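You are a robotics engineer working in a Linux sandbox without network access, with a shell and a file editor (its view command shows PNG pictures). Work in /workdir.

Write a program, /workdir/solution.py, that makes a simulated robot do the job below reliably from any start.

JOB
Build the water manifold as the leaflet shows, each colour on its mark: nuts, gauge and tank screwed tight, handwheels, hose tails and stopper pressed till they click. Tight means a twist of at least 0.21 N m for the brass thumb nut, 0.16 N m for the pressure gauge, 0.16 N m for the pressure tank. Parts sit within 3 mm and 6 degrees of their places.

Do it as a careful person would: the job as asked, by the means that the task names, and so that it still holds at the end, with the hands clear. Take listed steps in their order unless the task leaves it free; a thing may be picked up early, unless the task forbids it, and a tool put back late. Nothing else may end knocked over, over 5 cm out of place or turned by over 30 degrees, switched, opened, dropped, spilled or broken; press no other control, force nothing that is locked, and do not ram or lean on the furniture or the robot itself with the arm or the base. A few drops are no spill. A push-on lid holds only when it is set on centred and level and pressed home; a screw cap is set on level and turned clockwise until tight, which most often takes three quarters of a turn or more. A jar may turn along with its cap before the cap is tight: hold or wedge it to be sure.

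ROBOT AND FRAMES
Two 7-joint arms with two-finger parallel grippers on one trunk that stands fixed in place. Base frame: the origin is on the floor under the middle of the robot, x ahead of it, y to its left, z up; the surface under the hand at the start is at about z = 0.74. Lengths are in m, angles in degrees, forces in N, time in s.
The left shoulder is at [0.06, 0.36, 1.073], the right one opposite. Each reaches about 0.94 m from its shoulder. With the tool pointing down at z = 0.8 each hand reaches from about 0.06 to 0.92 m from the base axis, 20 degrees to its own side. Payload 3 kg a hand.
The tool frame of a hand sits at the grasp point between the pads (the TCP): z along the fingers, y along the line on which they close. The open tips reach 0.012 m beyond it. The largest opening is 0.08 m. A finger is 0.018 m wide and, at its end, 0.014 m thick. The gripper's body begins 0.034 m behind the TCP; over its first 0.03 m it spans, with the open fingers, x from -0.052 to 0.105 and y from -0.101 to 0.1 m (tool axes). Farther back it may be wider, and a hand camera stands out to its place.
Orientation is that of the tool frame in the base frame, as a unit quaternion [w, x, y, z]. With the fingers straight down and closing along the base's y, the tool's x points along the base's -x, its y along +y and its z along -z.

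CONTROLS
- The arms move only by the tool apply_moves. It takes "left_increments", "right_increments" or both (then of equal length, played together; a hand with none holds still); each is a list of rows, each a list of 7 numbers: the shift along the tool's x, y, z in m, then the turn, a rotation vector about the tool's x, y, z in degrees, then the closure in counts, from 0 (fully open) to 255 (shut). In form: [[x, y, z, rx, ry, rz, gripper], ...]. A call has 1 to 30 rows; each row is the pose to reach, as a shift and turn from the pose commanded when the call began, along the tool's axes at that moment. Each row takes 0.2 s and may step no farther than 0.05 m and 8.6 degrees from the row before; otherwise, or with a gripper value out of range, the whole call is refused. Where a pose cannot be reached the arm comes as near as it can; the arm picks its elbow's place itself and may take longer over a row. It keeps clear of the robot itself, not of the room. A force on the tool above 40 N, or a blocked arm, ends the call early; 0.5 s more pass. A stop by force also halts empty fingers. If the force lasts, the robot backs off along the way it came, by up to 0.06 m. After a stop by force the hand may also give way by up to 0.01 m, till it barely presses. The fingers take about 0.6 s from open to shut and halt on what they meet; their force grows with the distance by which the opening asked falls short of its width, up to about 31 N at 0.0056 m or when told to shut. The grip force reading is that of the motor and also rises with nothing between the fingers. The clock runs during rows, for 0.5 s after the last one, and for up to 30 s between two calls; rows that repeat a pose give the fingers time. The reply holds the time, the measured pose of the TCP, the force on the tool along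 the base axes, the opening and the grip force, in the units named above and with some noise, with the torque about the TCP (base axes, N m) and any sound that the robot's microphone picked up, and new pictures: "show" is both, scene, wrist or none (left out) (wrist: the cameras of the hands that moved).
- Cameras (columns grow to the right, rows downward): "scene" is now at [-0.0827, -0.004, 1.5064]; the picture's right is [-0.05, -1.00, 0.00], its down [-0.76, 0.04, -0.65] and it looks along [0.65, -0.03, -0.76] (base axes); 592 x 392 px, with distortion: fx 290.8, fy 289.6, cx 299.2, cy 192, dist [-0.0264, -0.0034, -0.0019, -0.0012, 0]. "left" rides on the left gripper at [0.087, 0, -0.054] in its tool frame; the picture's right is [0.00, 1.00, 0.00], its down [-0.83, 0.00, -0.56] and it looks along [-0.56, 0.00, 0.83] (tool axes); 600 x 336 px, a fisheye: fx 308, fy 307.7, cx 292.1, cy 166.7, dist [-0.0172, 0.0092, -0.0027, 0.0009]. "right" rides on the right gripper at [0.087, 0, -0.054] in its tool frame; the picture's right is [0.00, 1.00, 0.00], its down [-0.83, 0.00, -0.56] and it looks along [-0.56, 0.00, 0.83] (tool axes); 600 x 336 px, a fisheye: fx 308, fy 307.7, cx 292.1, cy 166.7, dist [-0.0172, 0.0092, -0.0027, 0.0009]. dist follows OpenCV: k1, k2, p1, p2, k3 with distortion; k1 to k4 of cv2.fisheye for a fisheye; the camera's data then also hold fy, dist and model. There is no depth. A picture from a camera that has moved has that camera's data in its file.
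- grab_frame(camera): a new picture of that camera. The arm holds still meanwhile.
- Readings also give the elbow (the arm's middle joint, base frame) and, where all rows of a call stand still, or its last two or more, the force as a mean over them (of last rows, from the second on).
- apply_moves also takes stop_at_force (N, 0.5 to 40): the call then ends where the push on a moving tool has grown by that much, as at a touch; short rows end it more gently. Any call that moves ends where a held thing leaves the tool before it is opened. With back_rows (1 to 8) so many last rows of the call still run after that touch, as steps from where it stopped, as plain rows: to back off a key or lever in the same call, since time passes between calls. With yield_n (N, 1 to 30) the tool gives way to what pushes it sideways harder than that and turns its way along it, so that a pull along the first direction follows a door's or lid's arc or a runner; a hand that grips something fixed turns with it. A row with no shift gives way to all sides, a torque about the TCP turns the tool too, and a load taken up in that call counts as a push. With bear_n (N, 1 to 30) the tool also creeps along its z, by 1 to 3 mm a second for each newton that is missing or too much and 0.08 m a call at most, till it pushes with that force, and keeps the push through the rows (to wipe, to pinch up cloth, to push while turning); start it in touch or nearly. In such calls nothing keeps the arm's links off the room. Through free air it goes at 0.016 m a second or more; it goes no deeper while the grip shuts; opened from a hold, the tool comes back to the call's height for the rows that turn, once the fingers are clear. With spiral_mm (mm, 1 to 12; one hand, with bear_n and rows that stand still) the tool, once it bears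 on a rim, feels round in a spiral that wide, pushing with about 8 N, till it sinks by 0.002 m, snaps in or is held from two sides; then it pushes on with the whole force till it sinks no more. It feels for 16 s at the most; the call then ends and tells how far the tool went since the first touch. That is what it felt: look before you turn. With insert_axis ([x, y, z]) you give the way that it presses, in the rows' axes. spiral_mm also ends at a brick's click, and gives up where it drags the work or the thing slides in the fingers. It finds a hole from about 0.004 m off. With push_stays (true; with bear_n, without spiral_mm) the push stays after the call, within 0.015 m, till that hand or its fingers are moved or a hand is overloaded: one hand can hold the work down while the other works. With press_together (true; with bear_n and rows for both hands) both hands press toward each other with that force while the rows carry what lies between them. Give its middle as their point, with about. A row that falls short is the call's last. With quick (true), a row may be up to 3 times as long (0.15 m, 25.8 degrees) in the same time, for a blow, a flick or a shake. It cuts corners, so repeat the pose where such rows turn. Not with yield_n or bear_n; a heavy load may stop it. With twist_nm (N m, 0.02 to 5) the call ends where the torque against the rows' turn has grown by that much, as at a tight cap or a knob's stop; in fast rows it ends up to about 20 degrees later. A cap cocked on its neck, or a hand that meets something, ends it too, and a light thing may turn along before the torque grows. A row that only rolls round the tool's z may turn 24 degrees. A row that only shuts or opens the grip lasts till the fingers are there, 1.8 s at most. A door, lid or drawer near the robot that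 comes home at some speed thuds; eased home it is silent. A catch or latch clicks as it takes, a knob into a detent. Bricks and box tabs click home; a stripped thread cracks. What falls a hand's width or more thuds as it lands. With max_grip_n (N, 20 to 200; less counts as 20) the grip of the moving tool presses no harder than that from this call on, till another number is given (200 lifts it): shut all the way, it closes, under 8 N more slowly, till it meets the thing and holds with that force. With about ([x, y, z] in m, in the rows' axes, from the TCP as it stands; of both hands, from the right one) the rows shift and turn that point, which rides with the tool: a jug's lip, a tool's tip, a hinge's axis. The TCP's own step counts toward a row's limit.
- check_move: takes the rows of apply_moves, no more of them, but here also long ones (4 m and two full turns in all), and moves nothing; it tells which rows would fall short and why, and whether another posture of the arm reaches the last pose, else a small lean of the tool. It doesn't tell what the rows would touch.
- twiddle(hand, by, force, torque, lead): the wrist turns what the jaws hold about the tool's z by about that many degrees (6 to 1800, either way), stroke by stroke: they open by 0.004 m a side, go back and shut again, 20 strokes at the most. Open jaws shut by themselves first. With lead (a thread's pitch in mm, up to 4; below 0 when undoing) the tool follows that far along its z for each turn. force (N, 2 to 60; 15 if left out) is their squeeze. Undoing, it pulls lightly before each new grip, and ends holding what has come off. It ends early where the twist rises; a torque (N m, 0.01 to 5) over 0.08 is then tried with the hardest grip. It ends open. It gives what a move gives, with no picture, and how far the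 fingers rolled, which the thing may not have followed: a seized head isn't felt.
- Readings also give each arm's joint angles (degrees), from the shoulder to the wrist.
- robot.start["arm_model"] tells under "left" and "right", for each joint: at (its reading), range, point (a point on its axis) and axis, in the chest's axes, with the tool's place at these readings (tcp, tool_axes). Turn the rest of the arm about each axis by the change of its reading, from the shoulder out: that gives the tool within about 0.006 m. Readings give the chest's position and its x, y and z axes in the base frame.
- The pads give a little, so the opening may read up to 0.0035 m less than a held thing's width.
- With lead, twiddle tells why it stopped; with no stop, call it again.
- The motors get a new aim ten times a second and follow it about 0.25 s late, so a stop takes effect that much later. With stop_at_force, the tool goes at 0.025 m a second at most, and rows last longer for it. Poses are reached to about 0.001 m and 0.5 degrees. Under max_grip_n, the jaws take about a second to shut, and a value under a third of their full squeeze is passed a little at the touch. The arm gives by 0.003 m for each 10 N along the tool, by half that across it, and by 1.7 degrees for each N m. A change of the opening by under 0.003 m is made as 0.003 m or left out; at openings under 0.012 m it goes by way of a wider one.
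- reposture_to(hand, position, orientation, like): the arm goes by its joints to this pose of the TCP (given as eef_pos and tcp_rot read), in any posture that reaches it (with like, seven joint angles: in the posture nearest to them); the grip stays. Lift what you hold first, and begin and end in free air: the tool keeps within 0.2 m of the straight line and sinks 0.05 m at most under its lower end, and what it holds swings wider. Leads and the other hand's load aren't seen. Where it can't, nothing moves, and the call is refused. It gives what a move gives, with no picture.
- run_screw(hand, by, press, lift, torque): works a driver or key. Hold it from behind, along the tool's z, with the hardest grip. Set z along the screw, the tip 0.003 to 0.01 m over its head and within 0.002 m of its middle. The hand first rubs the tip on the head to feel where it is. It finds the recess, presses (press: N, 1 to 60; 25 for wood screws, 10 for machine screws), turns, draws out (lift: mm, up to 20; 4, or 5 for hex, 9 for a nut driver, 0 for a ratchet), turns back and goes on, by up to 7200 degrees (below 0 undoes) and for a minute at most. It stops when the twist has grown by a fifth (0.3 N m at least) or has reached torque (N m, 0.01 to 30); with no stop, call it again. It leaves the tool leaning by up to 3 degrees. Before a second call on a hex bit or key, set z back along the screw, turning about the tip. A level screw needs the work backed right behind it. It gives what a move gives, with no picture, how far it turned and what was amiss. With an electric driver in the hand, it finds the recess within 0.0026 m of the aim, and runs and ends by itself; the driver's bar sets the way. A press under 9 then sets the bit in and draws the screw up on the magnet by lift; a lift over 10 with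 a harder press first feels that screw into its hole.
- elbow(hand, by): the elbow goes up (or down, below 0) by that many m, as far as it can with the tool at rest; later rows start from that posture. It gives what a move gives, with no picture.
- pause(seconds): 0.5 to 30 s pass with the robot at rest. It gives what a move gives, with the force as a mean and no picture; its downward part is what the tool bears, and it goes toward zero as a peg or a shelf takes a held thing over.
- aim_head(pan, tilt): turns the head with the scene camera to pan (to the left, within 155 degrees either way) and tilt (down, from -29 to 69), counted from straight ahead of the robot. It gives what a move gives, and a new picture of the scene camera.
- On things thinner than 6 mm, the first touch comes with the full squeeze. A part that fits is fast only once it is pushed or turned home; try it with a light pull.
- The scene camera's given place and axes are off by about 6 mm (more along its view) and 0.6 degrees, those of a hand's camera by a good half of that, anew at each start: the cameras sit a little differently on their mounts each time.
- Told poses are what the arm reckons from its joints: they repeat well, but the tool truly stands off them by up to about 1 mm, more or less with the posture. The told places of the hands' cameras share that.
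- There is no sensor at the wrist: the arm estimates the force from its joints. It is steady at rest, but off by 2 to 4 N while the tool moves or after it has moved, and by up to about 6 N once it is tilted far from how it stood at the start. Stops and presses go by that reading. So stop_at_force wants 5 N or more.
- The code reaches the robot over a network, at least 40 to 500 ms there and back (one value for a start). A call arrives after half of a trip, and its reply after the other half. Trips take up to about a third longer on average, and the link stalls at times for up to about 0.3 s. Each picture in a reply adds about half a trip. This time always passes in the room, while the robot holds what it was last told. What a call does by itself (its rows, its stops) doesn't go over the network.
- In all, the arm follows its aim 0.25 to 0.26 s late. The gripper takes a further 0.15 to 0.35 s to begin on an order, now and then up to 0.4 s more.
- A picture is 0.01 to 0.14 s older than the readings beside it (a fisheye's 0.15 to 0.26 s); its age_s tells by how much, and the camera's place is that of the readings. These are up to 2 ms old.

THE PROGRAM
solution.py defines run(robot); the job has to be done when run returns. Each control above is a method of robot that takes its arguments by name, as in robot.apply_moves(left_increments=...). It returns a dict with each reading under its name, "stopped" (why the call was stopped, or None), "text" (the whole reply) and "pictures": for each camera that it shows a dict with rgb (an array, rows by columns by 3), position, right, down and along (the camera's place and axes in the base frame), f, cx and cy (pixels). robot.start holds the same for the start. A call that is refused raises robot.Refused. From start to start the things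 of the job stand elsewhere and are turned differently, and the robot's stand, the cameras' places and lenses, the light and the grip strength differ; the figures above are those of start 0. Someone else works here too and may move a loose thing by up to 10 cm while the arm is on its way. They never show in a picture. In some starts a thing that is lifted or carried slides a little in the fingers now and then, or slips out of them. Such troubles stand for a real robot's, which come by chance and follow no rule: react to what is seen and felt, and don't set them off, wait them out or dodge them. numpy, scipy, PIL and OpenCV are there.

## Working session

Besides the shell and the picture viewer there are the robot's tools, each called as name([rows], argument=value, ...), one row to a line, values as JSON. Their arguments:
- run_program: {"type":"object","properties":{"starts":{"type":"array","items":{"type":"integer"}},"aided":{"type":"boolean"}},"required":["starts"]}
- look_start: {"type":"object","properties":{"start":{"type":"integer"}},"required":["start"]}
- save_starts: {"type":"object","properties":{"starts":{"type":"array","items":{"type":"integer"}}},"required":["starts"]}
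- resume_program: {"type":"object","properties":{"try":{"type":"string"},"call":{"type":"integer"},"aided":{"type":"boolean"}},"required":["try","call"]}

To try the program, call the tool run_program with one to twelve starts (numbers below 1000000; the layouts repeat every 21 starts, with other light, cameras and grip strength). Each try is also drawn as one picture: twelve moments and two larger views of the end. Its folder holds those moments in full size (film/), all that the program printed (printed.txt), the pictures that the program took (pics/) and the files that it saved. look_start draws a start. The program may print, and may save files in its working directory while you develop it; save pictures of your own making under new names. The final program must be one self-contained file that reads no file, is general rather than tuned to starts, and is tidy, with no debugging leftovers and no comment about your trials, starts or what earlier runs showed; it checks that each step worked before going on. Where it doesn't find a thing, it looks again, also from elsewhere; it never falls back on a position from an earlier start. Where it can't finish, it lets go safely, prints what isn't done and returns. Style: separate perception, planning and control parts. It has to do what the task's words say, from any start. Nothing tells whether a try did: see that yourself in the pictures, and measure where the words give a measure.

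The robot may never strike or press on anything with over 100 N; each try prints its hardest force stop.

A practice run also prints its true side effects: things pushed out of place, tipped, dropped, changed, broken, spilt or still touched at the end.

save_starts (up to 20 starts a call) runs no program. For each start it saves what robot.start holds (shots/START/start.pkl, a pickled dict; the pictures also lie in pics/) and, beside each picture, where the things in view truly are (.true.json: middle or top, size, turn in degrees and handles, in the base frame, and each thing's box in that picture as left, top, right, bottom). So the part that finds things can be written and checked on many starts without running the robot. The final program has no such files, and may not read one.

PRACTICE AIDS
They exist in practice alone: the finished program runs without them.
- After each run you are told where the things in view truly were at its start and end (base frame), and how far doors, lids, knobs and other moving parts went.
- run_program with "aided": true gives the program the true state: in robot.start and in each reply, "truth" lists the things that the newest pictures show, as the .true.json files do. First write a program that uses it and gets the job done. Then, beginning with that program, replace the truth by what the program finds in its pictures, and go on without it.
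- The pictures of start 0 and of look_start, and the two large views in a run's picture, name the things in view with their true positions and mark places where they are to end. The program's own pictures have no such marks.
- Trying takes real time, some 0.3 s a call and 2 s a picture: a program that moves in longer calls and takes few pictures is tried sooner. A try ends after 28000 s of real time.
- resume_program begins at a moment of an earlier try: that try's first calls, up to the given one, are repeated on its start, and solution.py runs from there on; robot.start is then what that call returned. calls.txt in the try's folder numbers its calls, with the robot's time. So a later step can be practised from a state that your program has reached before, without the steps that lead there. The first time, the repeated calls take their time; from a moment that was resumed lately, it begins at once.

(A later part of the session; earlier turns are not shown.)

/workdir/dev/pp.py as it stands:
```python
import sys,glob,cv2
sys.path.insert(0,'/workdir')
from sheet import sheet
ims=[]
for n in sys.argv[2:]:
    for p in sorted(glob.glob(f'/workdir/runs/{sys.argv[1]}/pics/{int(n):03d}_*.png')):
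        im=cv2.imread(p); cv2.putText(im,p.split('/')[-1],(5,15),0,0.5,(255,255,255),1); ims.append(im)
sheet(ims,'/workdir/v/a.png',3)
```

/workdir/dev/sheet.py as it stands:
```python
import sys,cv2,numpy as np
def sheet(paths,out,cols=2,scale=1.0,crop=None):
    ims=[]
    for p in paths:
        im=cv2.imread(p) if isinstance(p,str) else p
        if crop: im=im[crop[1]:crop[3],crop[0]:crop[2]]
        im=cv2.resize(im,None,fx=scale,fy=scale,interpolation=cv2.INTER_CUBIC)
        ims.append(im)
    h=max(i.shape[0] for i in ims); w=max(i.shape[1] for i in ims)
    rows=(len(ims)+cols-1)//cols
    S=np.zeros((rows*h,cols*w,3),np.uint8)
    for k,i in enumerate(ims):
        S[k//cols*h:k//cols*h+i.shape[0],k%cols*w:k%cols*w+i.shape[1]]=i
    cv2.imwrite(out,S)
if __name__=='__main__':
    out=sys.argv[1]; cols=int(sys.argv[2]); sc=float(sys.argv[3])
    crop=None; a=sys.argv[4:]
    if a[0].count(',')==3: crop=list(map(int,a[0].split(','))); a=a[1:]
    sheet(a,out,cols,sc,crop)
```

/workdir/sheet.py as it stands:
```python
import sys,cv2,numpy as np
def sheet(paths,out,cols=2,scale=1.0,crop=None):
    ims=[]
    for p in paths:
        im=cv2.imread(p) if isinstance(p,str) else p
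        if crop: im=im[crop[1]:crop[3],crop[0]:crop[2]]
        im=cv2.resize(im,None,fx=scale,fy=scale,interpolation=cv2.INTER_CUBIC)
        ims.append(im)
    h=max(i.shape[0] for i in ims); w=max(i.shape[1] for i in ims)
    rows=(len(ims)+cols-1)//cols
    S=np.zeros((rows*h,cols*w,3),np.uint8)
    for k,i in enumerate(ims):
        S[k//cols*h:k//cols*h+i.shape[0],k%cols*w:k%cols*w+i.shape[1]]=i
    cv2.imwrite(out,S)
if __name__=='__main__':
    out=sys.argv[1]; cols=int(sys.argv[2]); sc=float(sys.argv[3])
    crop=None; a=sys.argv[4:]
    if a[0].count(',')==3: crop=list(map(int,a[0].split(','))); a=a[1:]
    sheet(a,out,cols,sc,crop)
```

```bash
cd /workdir && sed -n 130,685p dev/src/60_control.py
```

```text
        return stopped

    def go(self, poses, **options):
        if self.follow(poses, **options) or not self.tool.is_near(poses[-1], 8 * MM, 3):
            raise Setback(self, "the arm did not get to its pose", self.tool.p)

    def swing_to(self, pose, joints):
        """Goes to the pose by the arm's joints, in the posture nearest to these angles."""
        orientation = np.roll(Rotation.from_matrix(pose.R).as_quat(), 1).tolist()
        try:
            self.command("reposture_to", hand=self.side, position=pose.p.tolist(), orientation=orientation,
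                         like=np.degrees(joints).tolist())
        except Refusal:
            say("REFUSED", sys.exception())  #DBG
            return False
        return True

    def look(self, poses=()):
        """Goes along the poses and takes a picture at rest."""
        poses = list(poses) or [self.tool]
        self.go(poses + poses[-1:] * 2, show="wrist")
        return self.view()

    def settle(self, goal):
        for tolerance in (MM, 0.7 * MM):
            if not self.tool.is_near(goal, tolerance, 0.7):
                self.go(line(self.tool, goal) + [goal])

    def feel(self, goal, force, step):
        """Moves towards the goal until something pushes back with this force; tells whether it did."""
        stopped = self.follow(line(self.unreached or self.tool, goal, step), stop_at_force=force)
        if not stopped and not self.link.fell_short and norm(self.tool.p - goal.p) > 1.5 * MM:
            self.unreached = goal   # rows count from the pose that the arm was last told
        return bool(stopped)

    def feel_for_hole(self):
        """Presses the load down and feels round with it; returns how far sideways that has taken the hand."""
        start = self.tool
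        self.follow([start] * 2, bear_n=12, spiral_mm=4, insert_axis=(-UP @ start.R).tolist())
        self.relax()
        return norm((self.tool.p - start.p)[:2])

    def relax(self):
        """Ends whatever push the arm keeps up: a stop by force makes it hold the pose that it has."""
        self.feel(self.tool.shifted(2 * MM * UP), 0.5, 0.5 * MM)

    def set_opening(self, opening, **options):
        self.opening = opening
        self.follow([self.tool] * 2, **options)

    def take(self, aim):
        """Shuts on a part at the aim, which the pads centre between them."""
        self.set_opening(0, max_grip_n=200)
        if not -5 * MM < self.gap - aim.load.width < 3 * MM:
            self.set_opening(aim.opening)
            raise Setback(self, f"the fingers missed the {aim.load.kind.name}", aim.tool.p)
        self.load = replace(aim.load, pose=aim.load.pose.shifted(self.tool.local(aim.tool.p) * [1, 0, 1]))

    def let_go(self, opening, distance):
        self.load, self.opening = None, opening
        self.go([self.tool] * 2 + line(self.tool, self.tool.backed(distance), 20 * MM))

    def roll(self, degrees, opening, **options):
        """Sets the fingers, then rolls the tool about its z; returns how far it rolled."""
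        start, before, self.opening = self.tool, self.joints, opening
        angles = np.linspace(0, degrees, int(np.ceil(abs(degrees) / ROW_ROLL)) + 1)
        stopped = self.follow([start] + [start.turned(turn(start.z, angle)) for angle in angles], **options)
        return self.chain.roll_range(before)[1] - self.chain.roll_range(self.joints)[1] if stopped else degrees

    def tighten(self, torque, pitch):
        """Turns what lies between the fingers clockwise; tells whether its twist rose to the torque."""
        stopped = self.command("twiddle", hand=self.side, by=180, force=25, torque=torque, lead=pitch / MM)
        self.opening = self.gap
        if stopped and "rose to the torque" not in stopped:
            raise Setback(self, "the tightening was broken off", self.tool.p)
        return bool(stopped)


# ======================================================================================
# Control: the job
# ======================================================================================

SEAT_TOLERANCE = 2.8 * MM
TWIST_GUARD = 0.35         # N m at which a long stroke ends early


class Assembler:
    """Takes each part through the actions that its state calls for, and makes setbacks good."""

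    MOST_ACTIONS, MOST_SURVEYS = 24, 4

    def __init__(self, robot):
        self.link = Link(robot)
        self.hands = self.link.hands
        self.scene = self.planner = self.aim = None
        self.done, self.turned, self.misses, self.unconfirmed = [], {}, [], []
        self.clicks_before = self.surveys = 0

    def build(self):
        self.survey()
        for slot in SLOTS:
            checkpoint(self, slot)  #DBG
            self.install(slot)

    def install(self, slot):
        self.planner.start_afresh()
        self.clicks_before, self.surveys = self.link.clicks, 1
        for _ in range(self.MOST_ACTIONS):
            try:
                if slot not in self.scene.filled or any(hand.load for hand in self.hands):
                    self.advance(slot)
                elif self.finish(slot):
                    self.done.append(slot)
                    state = "tight" if slot.kind.turns else "clicked home" if self.has_clicked(slot) else "on its seat"
                    print(f"The {slot} is {state}.")
                    return
            except Setback as setback:
                if isinstance(setback, Dropped) and norm(slot.pose(self.scene.block, 0).local(setback.spot)[:2]) < 0.03:
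                    self.turned.setdefault(slot, 0)   # it may have fallen into its slot
                self.recover(setback)
        raise Unfinished(f"the {slot} did not go home")

    def advance(self, slot):
        hand = next((hand for hand in self.hands if hand.load), None)
        if hand is None:
            return self.fetch(slot.kind)
        wanted = hand.load.kind is slot.kind and slot not in self.scene.filled and not hand.load.doubtful
        if wanted and (aim := self.planner.seating(hand, hand.load)):
            self.seat(aim, slot)
        elif wanted and (aims := self.planner.hand_over(hand, hand.load)):
            self.hand_over(*aims)
        else:
            self.set_down(hand)

    def recover(self, setback):
        count_setback(setback)  #DBG
        print(f"Setback: {setback}.")
        hand = setback.hand
        if self.aim and not isinstance(setback, Dropped):
            self.planner.refuse(self.aim)
        self.aim = None
        if isinstance(setback, OutOfReach):
            return
        try:
            hand.follow(line(hand.tool, hand.tool.shifted(0.05 * UP) if hand.load else hand.tool.backed(0.05), 15 * MM))
            if setback.spot is not None:
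                self.search(setback.spot)
        except Setback as further:
            say("SETBACK in recovery", further)  #DBG
            if isinstance(further, Dropped):
                self.recover(further)

    # ---- Moving about

    def travel(self, hand, goal, aim=None, alone=True):
        """The rows to a goal from which the hand can go on to its aim; the other hand makes room if it is idle."""
        if alone:
            self.park(self.hands[1 - self.hands.index(hand)])
        obstacles, then = self.scene and Obstacles(self.scene), [aim.tool] if aim else []
        poses = route(hand, goal, obstacles)
        if poses and not keeps_posture(hand, [*poses, *then], obstacles):
            self.reposture(hand, goal, aim.swivel if aim else 0, obstacles)
            poses = route(hand, goal, obstacles)
            if poses and obstacles and forearm_room(hand, [*poses, *then], obstacles) < LEAST_ROOM:
                poses = None
        if poses is None or not hand.can_follow([*poses, *then]):
            raise OutOfReach(hand, "the arm cannot get there")
        return poses

    @staticmethod
    def reposture(hand, goal, swivel, obstacles):
        """Brings the arm into its elbow-up posture: over the goal if it can, else where it is."""
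        rise = line(hand.tool, aloft(hand, hand.tool))
        if not hand.tool.is_near(rise[-1], 5 * MM, 5):
            if not hand.can_follow(rise):
                return
            hand.go(rise)
        poses = [aloft(hand, goal), hand.tool]
        for pose, joints, solved in zip(poses, *hand.chain.solve(poses, swivel)):
            if solved and (not obstacles or swings_clear(hand, joints, obstacles)) and hand.swing_to(pose, joints):
                return

    def park(self, hand):
        goal = parking_pose(hand)
        if not hand.tool.is_near(goal, 0.02, 10):
            hand.go(self.travel(hand, goal, alone=False))

    def hover(self, aim, goal):
        """Takes the hand to a pose short of its aim and returns its view from there."""
        self.aim = aim
        say("aim", describe(aim))  #DBG
        view = aim.hand.look(self.travel(aim.hand, goal, aim))
        keep(self, view, aim)  #DBG
        return view

    # ---- Looking

    def views_from(self, hand, poses):
        views = []
        for pose in poses:
            try:
                views.append(hand.look(self.travel(hand, pose)))
            except Dropped:
                raise
            except Setback:
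                say("SETBACK in looking", sys.exception())  #DBG
                continue
        return views

    def survey(self):
        """Looks over the whole bench and finds everything anew; the first time it also calibrates the cameras."""
        while self.surveys < self.MOST_SURVEYS:
            attempt, self.surveys = self.surveys, self.surveys + 1
            views = [view for hand in self.hands for view in self.views_from(hand, [overview_pose(hand, attempt)])]
            block = find_block(views)
            if block is None:
                continue
            views = [view for hand in self.hands[::-1]
                     for view in self.views_from(hand, survey_poses(hand, block, attempt))]
            if self.take_in(views, block):
                return self.look_again([body for body in self.scene.loose if body.doubtful])
        raise Unfinished("the bench does not show what is needed")

    def take_in(self, views, block):
        close = [view for view in views if norm(view.pose.p - block.p) < 0.36]
        calibrations = {hand.side: hand.calibration for hand in self.hands}
        if {view.side for view in close} != set(SIDES):
            return False
        if self.scene:
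            fit = fit_marks(self.scene, block, close, FLAT)
        else:
            fit = calibrate(calibrations, close, block)
            for side, calibration in calibrations.items():
                calibration.learn_fingers([view.calibrate(calibration) for view in views if view.side == side])
        say("survey agreement", round(fit.agreement, 2), fit.body.pose.p, heading(fit.body.pose.x))  #DBG
        views = [view.calibrate(calibrations[view.side]) for view in views]
        block = fit.body.pose
        board = fit.agreement > 0.5 and find_board(views, block)
        leaflet = board and find_leaflet(views, board)
        if not leaflet:
            return False
        filled = self.scene.filled if self.scene else []
        self.scene = Scene(block, board, leaflet, filled, self.turned, self.hands, self.unconfirmed)
        self.planner = Planner(self.scene, self.hands)
        find_parts(self.scene, views)
        keep_survey(self, views)  #DBG
        return True

    def look_round(self, spot):
        return [view for aim in self.planner.lookouts(spot) for view in self.views_from(aim.hand, [aim.tool])]

    def search(self, spot):
        """Looks round a spot from two sides and brings the scene up to date."""
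        if views := self.look_round(spot):
            if not follow_block(self.scene, views) and norm((spot - self.scene.block.p)[:2]) < 0.2:
                return self.survey()
            forget_moved(self.scene, views)
            find_parts(self.scene, views)
            keep_survey(self, views)  #DBG

    def look_again(self, bodies):
        """Finds these loose parts anew, from close by."""
        for body in bodies:
            if body in self.scene.loose and self.planner.lookouts(body.centre):
                self.scene.loose.remove(body)
                self.search(body.centre)

    # ---- Handling

    def fetch(self, kind):
        aim = self.planner.fetch(kind)
        if aim is None:
            self.look_again([body for body in self.scene.loose if body.kind is kind])
            aim = self.planner.fetch(kind)
        if aim is None:
            nudge = first_found(self.planner.nudge(body) for body in self.scene.loose if body.kind is kind)
            return self.push(*nudge) if nudge else self.survey()
        hand, wanted = aim.hand, aim.body.kind is kind
        hand.opening = aim.opening
        view = self.hover(aim, aim.tool.backed(HOVER))
        body = confirm(aim.body, view, self.scene)
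        self.scene.loose.remove(aim.body)
        if body is None:
            self.unconfirmed.append(aim.body)
            if not 3 <= self.scene.denials(aim.body) < MOST_DENIALS:
                raise Setback(hand, f"the {aim.body.kind.name} does not show where it was", aim.body.centre)
            body = aim.body   # other views keep showing it just there, so the fingers will tell
        self.scene.loose.append(body)
        if moved := forget_moved(self.scene, [view]):
            self.aim = None
            raise Setback(hand, f"the {moved[0].kind.name} has moved", moved[0].centre)
        if aim := self.planner.grip(body, wanted=wanted):
            self.pick_up(aim)

    def push(self, start, end):
        hand = start.hand
        hand.opening = 0
        self.hover(start, start.tool.backed(HOVER))
        if hand.feel(start.tool, 9, 5 * MM):
            raise Setback(hand, "the hand met something", start.tool.p)
        self.scene.loose.remove(start.body)
        hand.feel(end.tool, 8, 4 * MM)
        clear = hand.tool.shifted(5 * MM * unit(start.tool.p - end.tool.p))
        hand.follow([clear] + line(clear, clear.backed(HOVER), 20 * MM))
        self.search(end.body.centre)

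    def pick_up(self, aim):
        self.aim, hand = aim, aim.hand
        say("pick", describe(aim))  #DBG
        hand.opening = aim.opening
        hand.go(self.travel(hand, aim.tool.backed(HOVER), aim) + [aim.tool.backed(0.045)] * 2)
        self.reach_in(aim)
        self.scene.loose.remove(aim.body)
        hand.go(line(hand.tool, hand.tool.shifted(0.03 * UP), 8 * MM))

    @staticmethod
    def reach_in(aim):
        hand = aim.hand
        touched = hand.feel(aim.tool, 8, 5 * MM)
        if not hand.tool.is_near(aim.tool, 4 * MM if touched else 6 * MM, 3):
            raise Setback(hand, "the hand met something", aim.tool.p)
        if not touched:
            hand.settle(aim.tool)
        hand.take(aim)

    def hand_over(self, give, take):
        giver, taker = give.hand, take.hand
        views = [self.hover(give, give.tool)]
        self.aim, taker.opening = take, take.opening
        views.append(taker.look(self.travel(taker, take.tool.backed(HOVER), take, alone=False)))
        keep(self, views[-1], take)  #DBG
        giver.load = see_load(giver.load, views, self.scene)
        take = replace(take, tool=giver.held.pose @ take.load.pose.inverse())
        taker.go(line(taker.tool, take.tool.backed(0.05)) + [take.tool.backed(0.05)])
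        self.reach_in(take)
        giver.let_go(give.opening, HOVER)

    def set_down(self, hand):
        aim = self.planner.resting_place(hand, hand.load)
        if aim is None:
            raise Unfinished(f"there is no free place for the {hand.load.kind.name}")
        hand.load = see_load(hand.load, [self.hover(aim, aim.tool.shifted(0.03 * UP))], self.scene)
        goal = aim.body.pose @ hand.load.pose.inverse()
        hand.go(line(hand.tool, goal.shifted(0.012 * UP)))
        hand.feel(goal.shifted(-8 * MM * UP), 5, 1.5 * MM)
        self.scene.loose.append(hand.held)
        hand.let_go(aim.opening, 0.05)

    def seat(self, aim, slot):
        hand, kind = aim.hand, slot.kind
        view = self.hover(aim, over_slot(aim.tool, kind))
        self.clicks_before, self.turned[slot] = self.link.clicks, 0
        for attempt in range(3):
            self.line_up(hand, slot, view)
            for force in (7, 13):
                if not self.has_entered(hand, slot):
                    hand.feel(self.holding(hand, slot, kind.entered - 6 * MM), force, 2 * MM)
            if not self.has_entered(hand, slot):
                keep(self, hand.look(), aim)  #DBG
                if misjudged := self.foot_height(hand) > kind.touch + 1.2 * MM:
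                    line_of_sight = hand.camera.p - hand.load.pose.apply(kind.middle)   # which a view leaves least sure
                    self.learn_from_touch(hand, slot, line_of_sight, 4 * MM)
                if attempt or not misjudged:
                    self.feel_in(hand, slot)
            if self.has_entered(hand, slot):
                if kind.is_tippy:
                    self.start_thread(hand, slot)
                self.scene.filled.append(slot)
                return hand.let_go(aim.opening, 0.035)
            rise = max(kind.touch + 12 * MM - self.foot_height(hand), 5 * MM)
            view = hand.look(line(hand.tool, hand.tool.shifted(rise * UP), 8 * MM))
            keep(self, view, aim)  #DBG
        hand.load = replace(hand.load, doubtful=slot in self.misses and kind is not PLATE)
        self.misses.append(slot)
        raise Setback(hand, f"the {kind.name} did not go in")

    def feel_in(self, hand, slot):
        """Feels for the slot. A disc that is far off its pin tips in the fingers as if it sank, so it is taken anew."""
        strayed = hand.feel_for_hole() > 3 * MM and slot not in self.misses
        if slot.kind.is_disc and (strayed or not self.has_entered(hand, slot)):
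            self.misses.append(slot)
            hand.load = replace(hand.load, doubtful=True)
            raise Setback(hand, f"the {slot.kind.name} is not where it seemed to be in the hand")

    def line_up(self, hand, slot, view):
        """Brings the held part just over its slot, by where the view shows the two."""
        for _ in range(3):
            hand.load = see_load(hand.load, [view], self.scene)
            if not follow_block(self.scene, [view], [hand.held]):
                raise Setback(hand, "the block does not show where it was", self.scene.block.p)
            goal = self.holding(hand, slot, slot.kind.touch + 4 * MM)
            over_goal = goal.shifted((hand.tool.p[2] - goal.p[2]) * UP)
            if hand.tool.is_near(over_goal, 3 * MM, 0.3 if slot.kind is PLATE else 3):
                break
            view = hand.look(line(hand.tool, goal.shifted(4 * MM * UP)))
            keep(self, view, self.aim)  #DBG
        if slot.kind.is_tippy:
            self.stand_beside(hand, slot)
        elif hand.feel(goal, 9, 5 * MM):
            self.learn_from_touch(hand, slot, UP @ hand.tool.R, 20 * MM)
            raise Setback(hand, f"the {slot.kind.name} hangs lower than it seemed to")
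        hand.settle(self.holding(hand, slot, slot.kind.touch + 4 * MM))

    def stand_beside(self, hand, slot):
        """Stands the held part next to its shallow hole for a moment, to feel its height and see where its foot is."""
        aside = beside(slot, self.scene.block)
        hand.go(line(hand.tool, self.holding(hand, slot, self.foot_height(hand)).shifted(aside)))
        if hand.feel(self.holding(hand, slot, -20 * MM).shifted(aside), 7, 2 * MM):
            self.learn_from_touch(hand, slot, UP @ hand.tool.R, 20 * MM)
            view = hand.look()
            keep(self, view, self.aim)  #DBG
            follow_block(self.scene, [view], [hand.held])
            hand.load = see_foot(hand.load, view, self.scene)
        clear = hand.tool.shifted(5 * MM * UP)
        hand.go([clear] * 2 + line(clear, self.holding(hand, slot, 5 * MM), 10 * MM))

    def learn_from_touch(self, hand, slot, direction, limit):
        """Shifts the load along a direction in the tool frame, so that it touches where the hand has felt it do."""
        excess = np.clip(self.foot_height(hand) - slot.kind.touch, -limit, limit)
        say("touch excess %.1f" % (excess / MM))  #DBG
        shift = -excess * direction / max(UP @ hand.tool.R @ direction, 0.7 * norm(direction))
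        hand.load = replace(hand.load, pose=hand.load.pose.shifted(shift))

    def holding(self, hand, slot, height):
        """The pose of the hand that holds its part upright over the slot, with the foot at this height."""
        place, part = slot.pose(self.scene.block, height), hand.held.pose
        if slot.kind is PLATE:
            axes = place.R @ turn(UP, 180 * (part.x @ place.x < 0))
        else:
            axes = swing(part.z, UP) @ part.R
        return Pose(place.p, axes) @ hand.load.pose.inverse()

    def foot_height(self, hand):
        return hand.held.pose.p[2] - self.scene.block.p[2]

    def has_entered(self, hand, slot):
        kind = slot.kind
        say("height %.1f entered %.1f off" % (self.foot_height(hand) / MM, kind.entered / MM), (hand.held.pose.p - slot.pose(self.scene.block, 0).p)[:2] / MM)  #DBG
        return self.foot_height(hand) < kind.lodged

    def start_thread(self, hand, slot):
        """Screws the held part in by a first stroke, and tries with a light pull whether the thread has caught."""
        start, axis = hand.tool, hand.held.pose.p
        stroke = [start.turned(turn(-UP, angle), axis).shifted(-slot.kind.pitch * angle / 360 * UP)
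                  for angle in np.linspace(0, FIRST_STROKE, int(FIRST_STROKE / ROW_TURN) + 2)]
        hand.follow([pose.shifted(-1.5 * MM * UP) for pose in stroke[:-1]] + stroke[-1:], twist_nm=TWIST_GUARD)
        self.turned[slot] = FIRST_STROKE
        rest = hand.tool
        hand.feel(rest.shifted(5 * MM * UP), 6, MM)
        say("pull rise %.1f" % ((hand.tool.p[2] - rest.p[2]) / MM), "sank %.1f" % ((start.p[2] - rest.p[2]) / MM))  #DBG
        if hand.tool.p[2] > rest.p[2] + 3 * MM:
            raise Setback(hand, f"the thread of the {slot.kind.name} did not catch")
        hand.go([rest])

    # ---- Making fast

    def finish(self, slot):
        """Presses or screws home a part that is in its slot; tells whether it then sits as it should."""
        kind = slot.kind
        height, width, _ = kind.grips[0] if kind.turns else (0, 0, 0)
        tcp, opening = (height + 2) * MM, opening_for(width * MM, 10 * MM)
        if not kind.turns:
            tcp, opening = kind.length + FINGER_REACH, 0
        aim = self.planner.over(slot, kind.seated + tcp, opening)
        if aim is None:
            raise Unfinished(f"no hand gets at the {slot}")
        aim.hand.opening = opening
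        proud = self.inspect(slot, self.hover(aim, aim.tool.backed(0.05)))
        if kind.turns:
            tight = self.screw(aim.hand, slot, tcp, opening)
            view = aim.hand.look(line(aim.hand.tool, aim.hand.tool.backed(0.05)))
            return self.inspect(slot, view) < SEAT_TOLERANCE and tight
        if kind.clicks:
            return self.press(aim.hand, slot, tcp, (34, 38))
        return proud < SEAT_TOLERANCE or self.press(aim.hand, slot, tcp, (14,))

    def inspect(self, slot, view):
        """How far the part stands proud of its seat; a part that does not show there is looked for from elsewhere."""
        follow_block(self.scene, [view])
        share, proud = see_slot(slot, [view], self.scene)
        keep(self, view, self.aim)  #DBG
        if share > 0.2:
            return proud
        spot = slot.pose(self.scene.block, 0).p
        views = self.look_round(spot)
        if views and follow_block(self.scene, views) and see_slot(slot, views, self.scene)[0] < 0.2:
            self.scene.filled.remove(slot)
        raise Setback(self.aim.hand, f"the {slot.kind.name} does not show in its place", spot)

    def press(self, hand, slot, tcp, forces):
        """Presses with the shut fingertips until the part clicks; tells whether it did or else feels seated."""
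        seat = Pose(slot.pose(self.scene.block, slot.kind.seated + tcp).p, hand.tool.R)
        hand.go(line(hand.tool, seat.backed(slot.kind.lodged - slot.kind.seated + 0.01)))
        hand.feel(seat.backed(-10 * MM), 6, 2 * MM)
        say("press from %.1f" % ((hand.tool.p[2] - seat.p[2]) / MM))  #DBG
        for force in forces:
            if hand.tool.p[2] > seat.p[2] - 4 * MM and not self.has_clicked(slot):
                hand.feel(seat.backed(-0.016), force, MM)
                say("press to %.1f" % ((hand.tool.p[2] - seat.p[2]) / MM), self.link.clicks - self.clicks_before)  #DBG
        proud = hand.tool.p[2] - seat.p[2]
        hand.go(line(hand.tool, seat.backed(0.025)))
        if not self.has_clicked(slot) and not -3.5 * MM < proud < 5 * MM:
            self.scene.filled.remove(slot)
            self.turned.pop(slot)
            raise Setback(hand, f"the fingers found no {slot.kind.name} standing in its place", seat.p)
        return self.has_clicked(slot) or proud < (0.5 * MM if slot.kind.clicks else SEAT_TOLERANCE)

    def has_clicked(self, slot):
        return slot.kind.clicks and self.link.clicks > self.clicks_before

    def screw(self, hand, slot, tcp, opening):
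        """Runs the part down its thread in long strokes, then tightens it; tells whether it took the torque."""
        kind, stalls = slot.kind, 0
        while True:
            to_go = 360 * kind.turns - 60 - self.turned[slot]
            hand.roll(hand.chain.roll_range(hand.joints)[0], opening)
            height = max(kind.entered - kind.pitch * self.turned[slot] / 360, kind.seated)
            place = slot.pose(self.scene.block, height + tcp).p
            goal = Pose(place, tool_axes(spin_of(hand.tool.R))) @ hand.calibration.fingers
            if not hand.tool.is_near(goal, 5 * MM, 5):
                hand.go(line(hand.tool, goal.backed(0.03)))
                if hand.feel(goal, 9, 5 * MM):
                    raise Setback(hand, f"the fingers met the {kind.name}")
            hand.settle(goal)
            if to_go < 30 or stalls > 2:
                break
            stroke = min(to_go, hand.chain.roll_range(hand.joints)[1])
            rolled = hand.roll(stroke, 0, twist_nm=TWIST_GUARD, max_grip_n=20)
            self.turned[slot] += rolled
            stalls += rolled != stroke
        margins = (0.06,) * (4 + int(max(to_go, 0) / 180)) + (0.04, 0.02)
        return any(hand.tighten(kind.torque + margin, kind.pitch) for margin in margins)

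    # ---- Leaving

    def leave(self):
        """Puts down what is still held and takes both hands clear of the work."""
        for hand in self.hands:
            for action in (self.set_down, self.park) if hand.load else (self.park,):
                try:
                    action(hand)
                except (Setback, Unfinished, self.link.robot.Refused) as trouble:
                    print(f"The {hand.side} hand could not get clear: {trouble}.")


def run(robot):
    assembler = Assembler(robot)
    assembler = resume(assembler, robot)  #DBG
    try:
        assembler.build()
    except Exception as trouble:   # whatever it is, the hands still have to get clear
        say(traceback.format_exc())  #DBG
        print(f"Stopped: {trouble}.")
    assembler.leave()
    left = [str(slot) for slot in SLOTS if slot not in assembler.done]
    print("Not done: " + "; ".join(left) + "." if left else "The manifold is built.")
```

```bash
cd /workdir && python3 dev/pp.py runs/036_start226 395 404 414 419 427 432 440 445 455 460 551 559
```

```text
Traceback (most recent call last):
  File "/workdir/dev/pp.py", line 8, in <module>
    sheet(ims,'/workdir/v/a.png',3)
    ~~~~~^^^^^^^^^^^^^^^^^^^^^^^^^^
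  File "/workdir/sheet.py", line 9, in sheet
    h=max(i.shape[0] for i in ims); w=max(i.shape[1] for i in ims)
ValueError: max() iterable argument is empty
```

```bash
cd /workdir && cat dev/pp.py && python3 dev/pp.py 036_start226 395 404 414 419 427 432 440 445 455 460 551 559; ls -la v/a.png
```

```text
import sys,glob,cv2
sys.path.insert(0,'/workdir')
from sheet import sheet
ims=[]
for n in sys.argv[2:]:
    for p in sorted(glob.glob(f'/workdir/runs/{sys.argv[1]}/pics/{int(n):03d}_*.png')):
        im=cv2.imread(p); cv2.putText(im,p.split('/')[-1],(5,15),0,0.5,(255,255,255),1); ims.append(im)
sheet(ims,'/workdir/v/a.png',3)
-rw-r--r-- 1 agent agent 2783824 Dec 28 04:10 v/a.png
```

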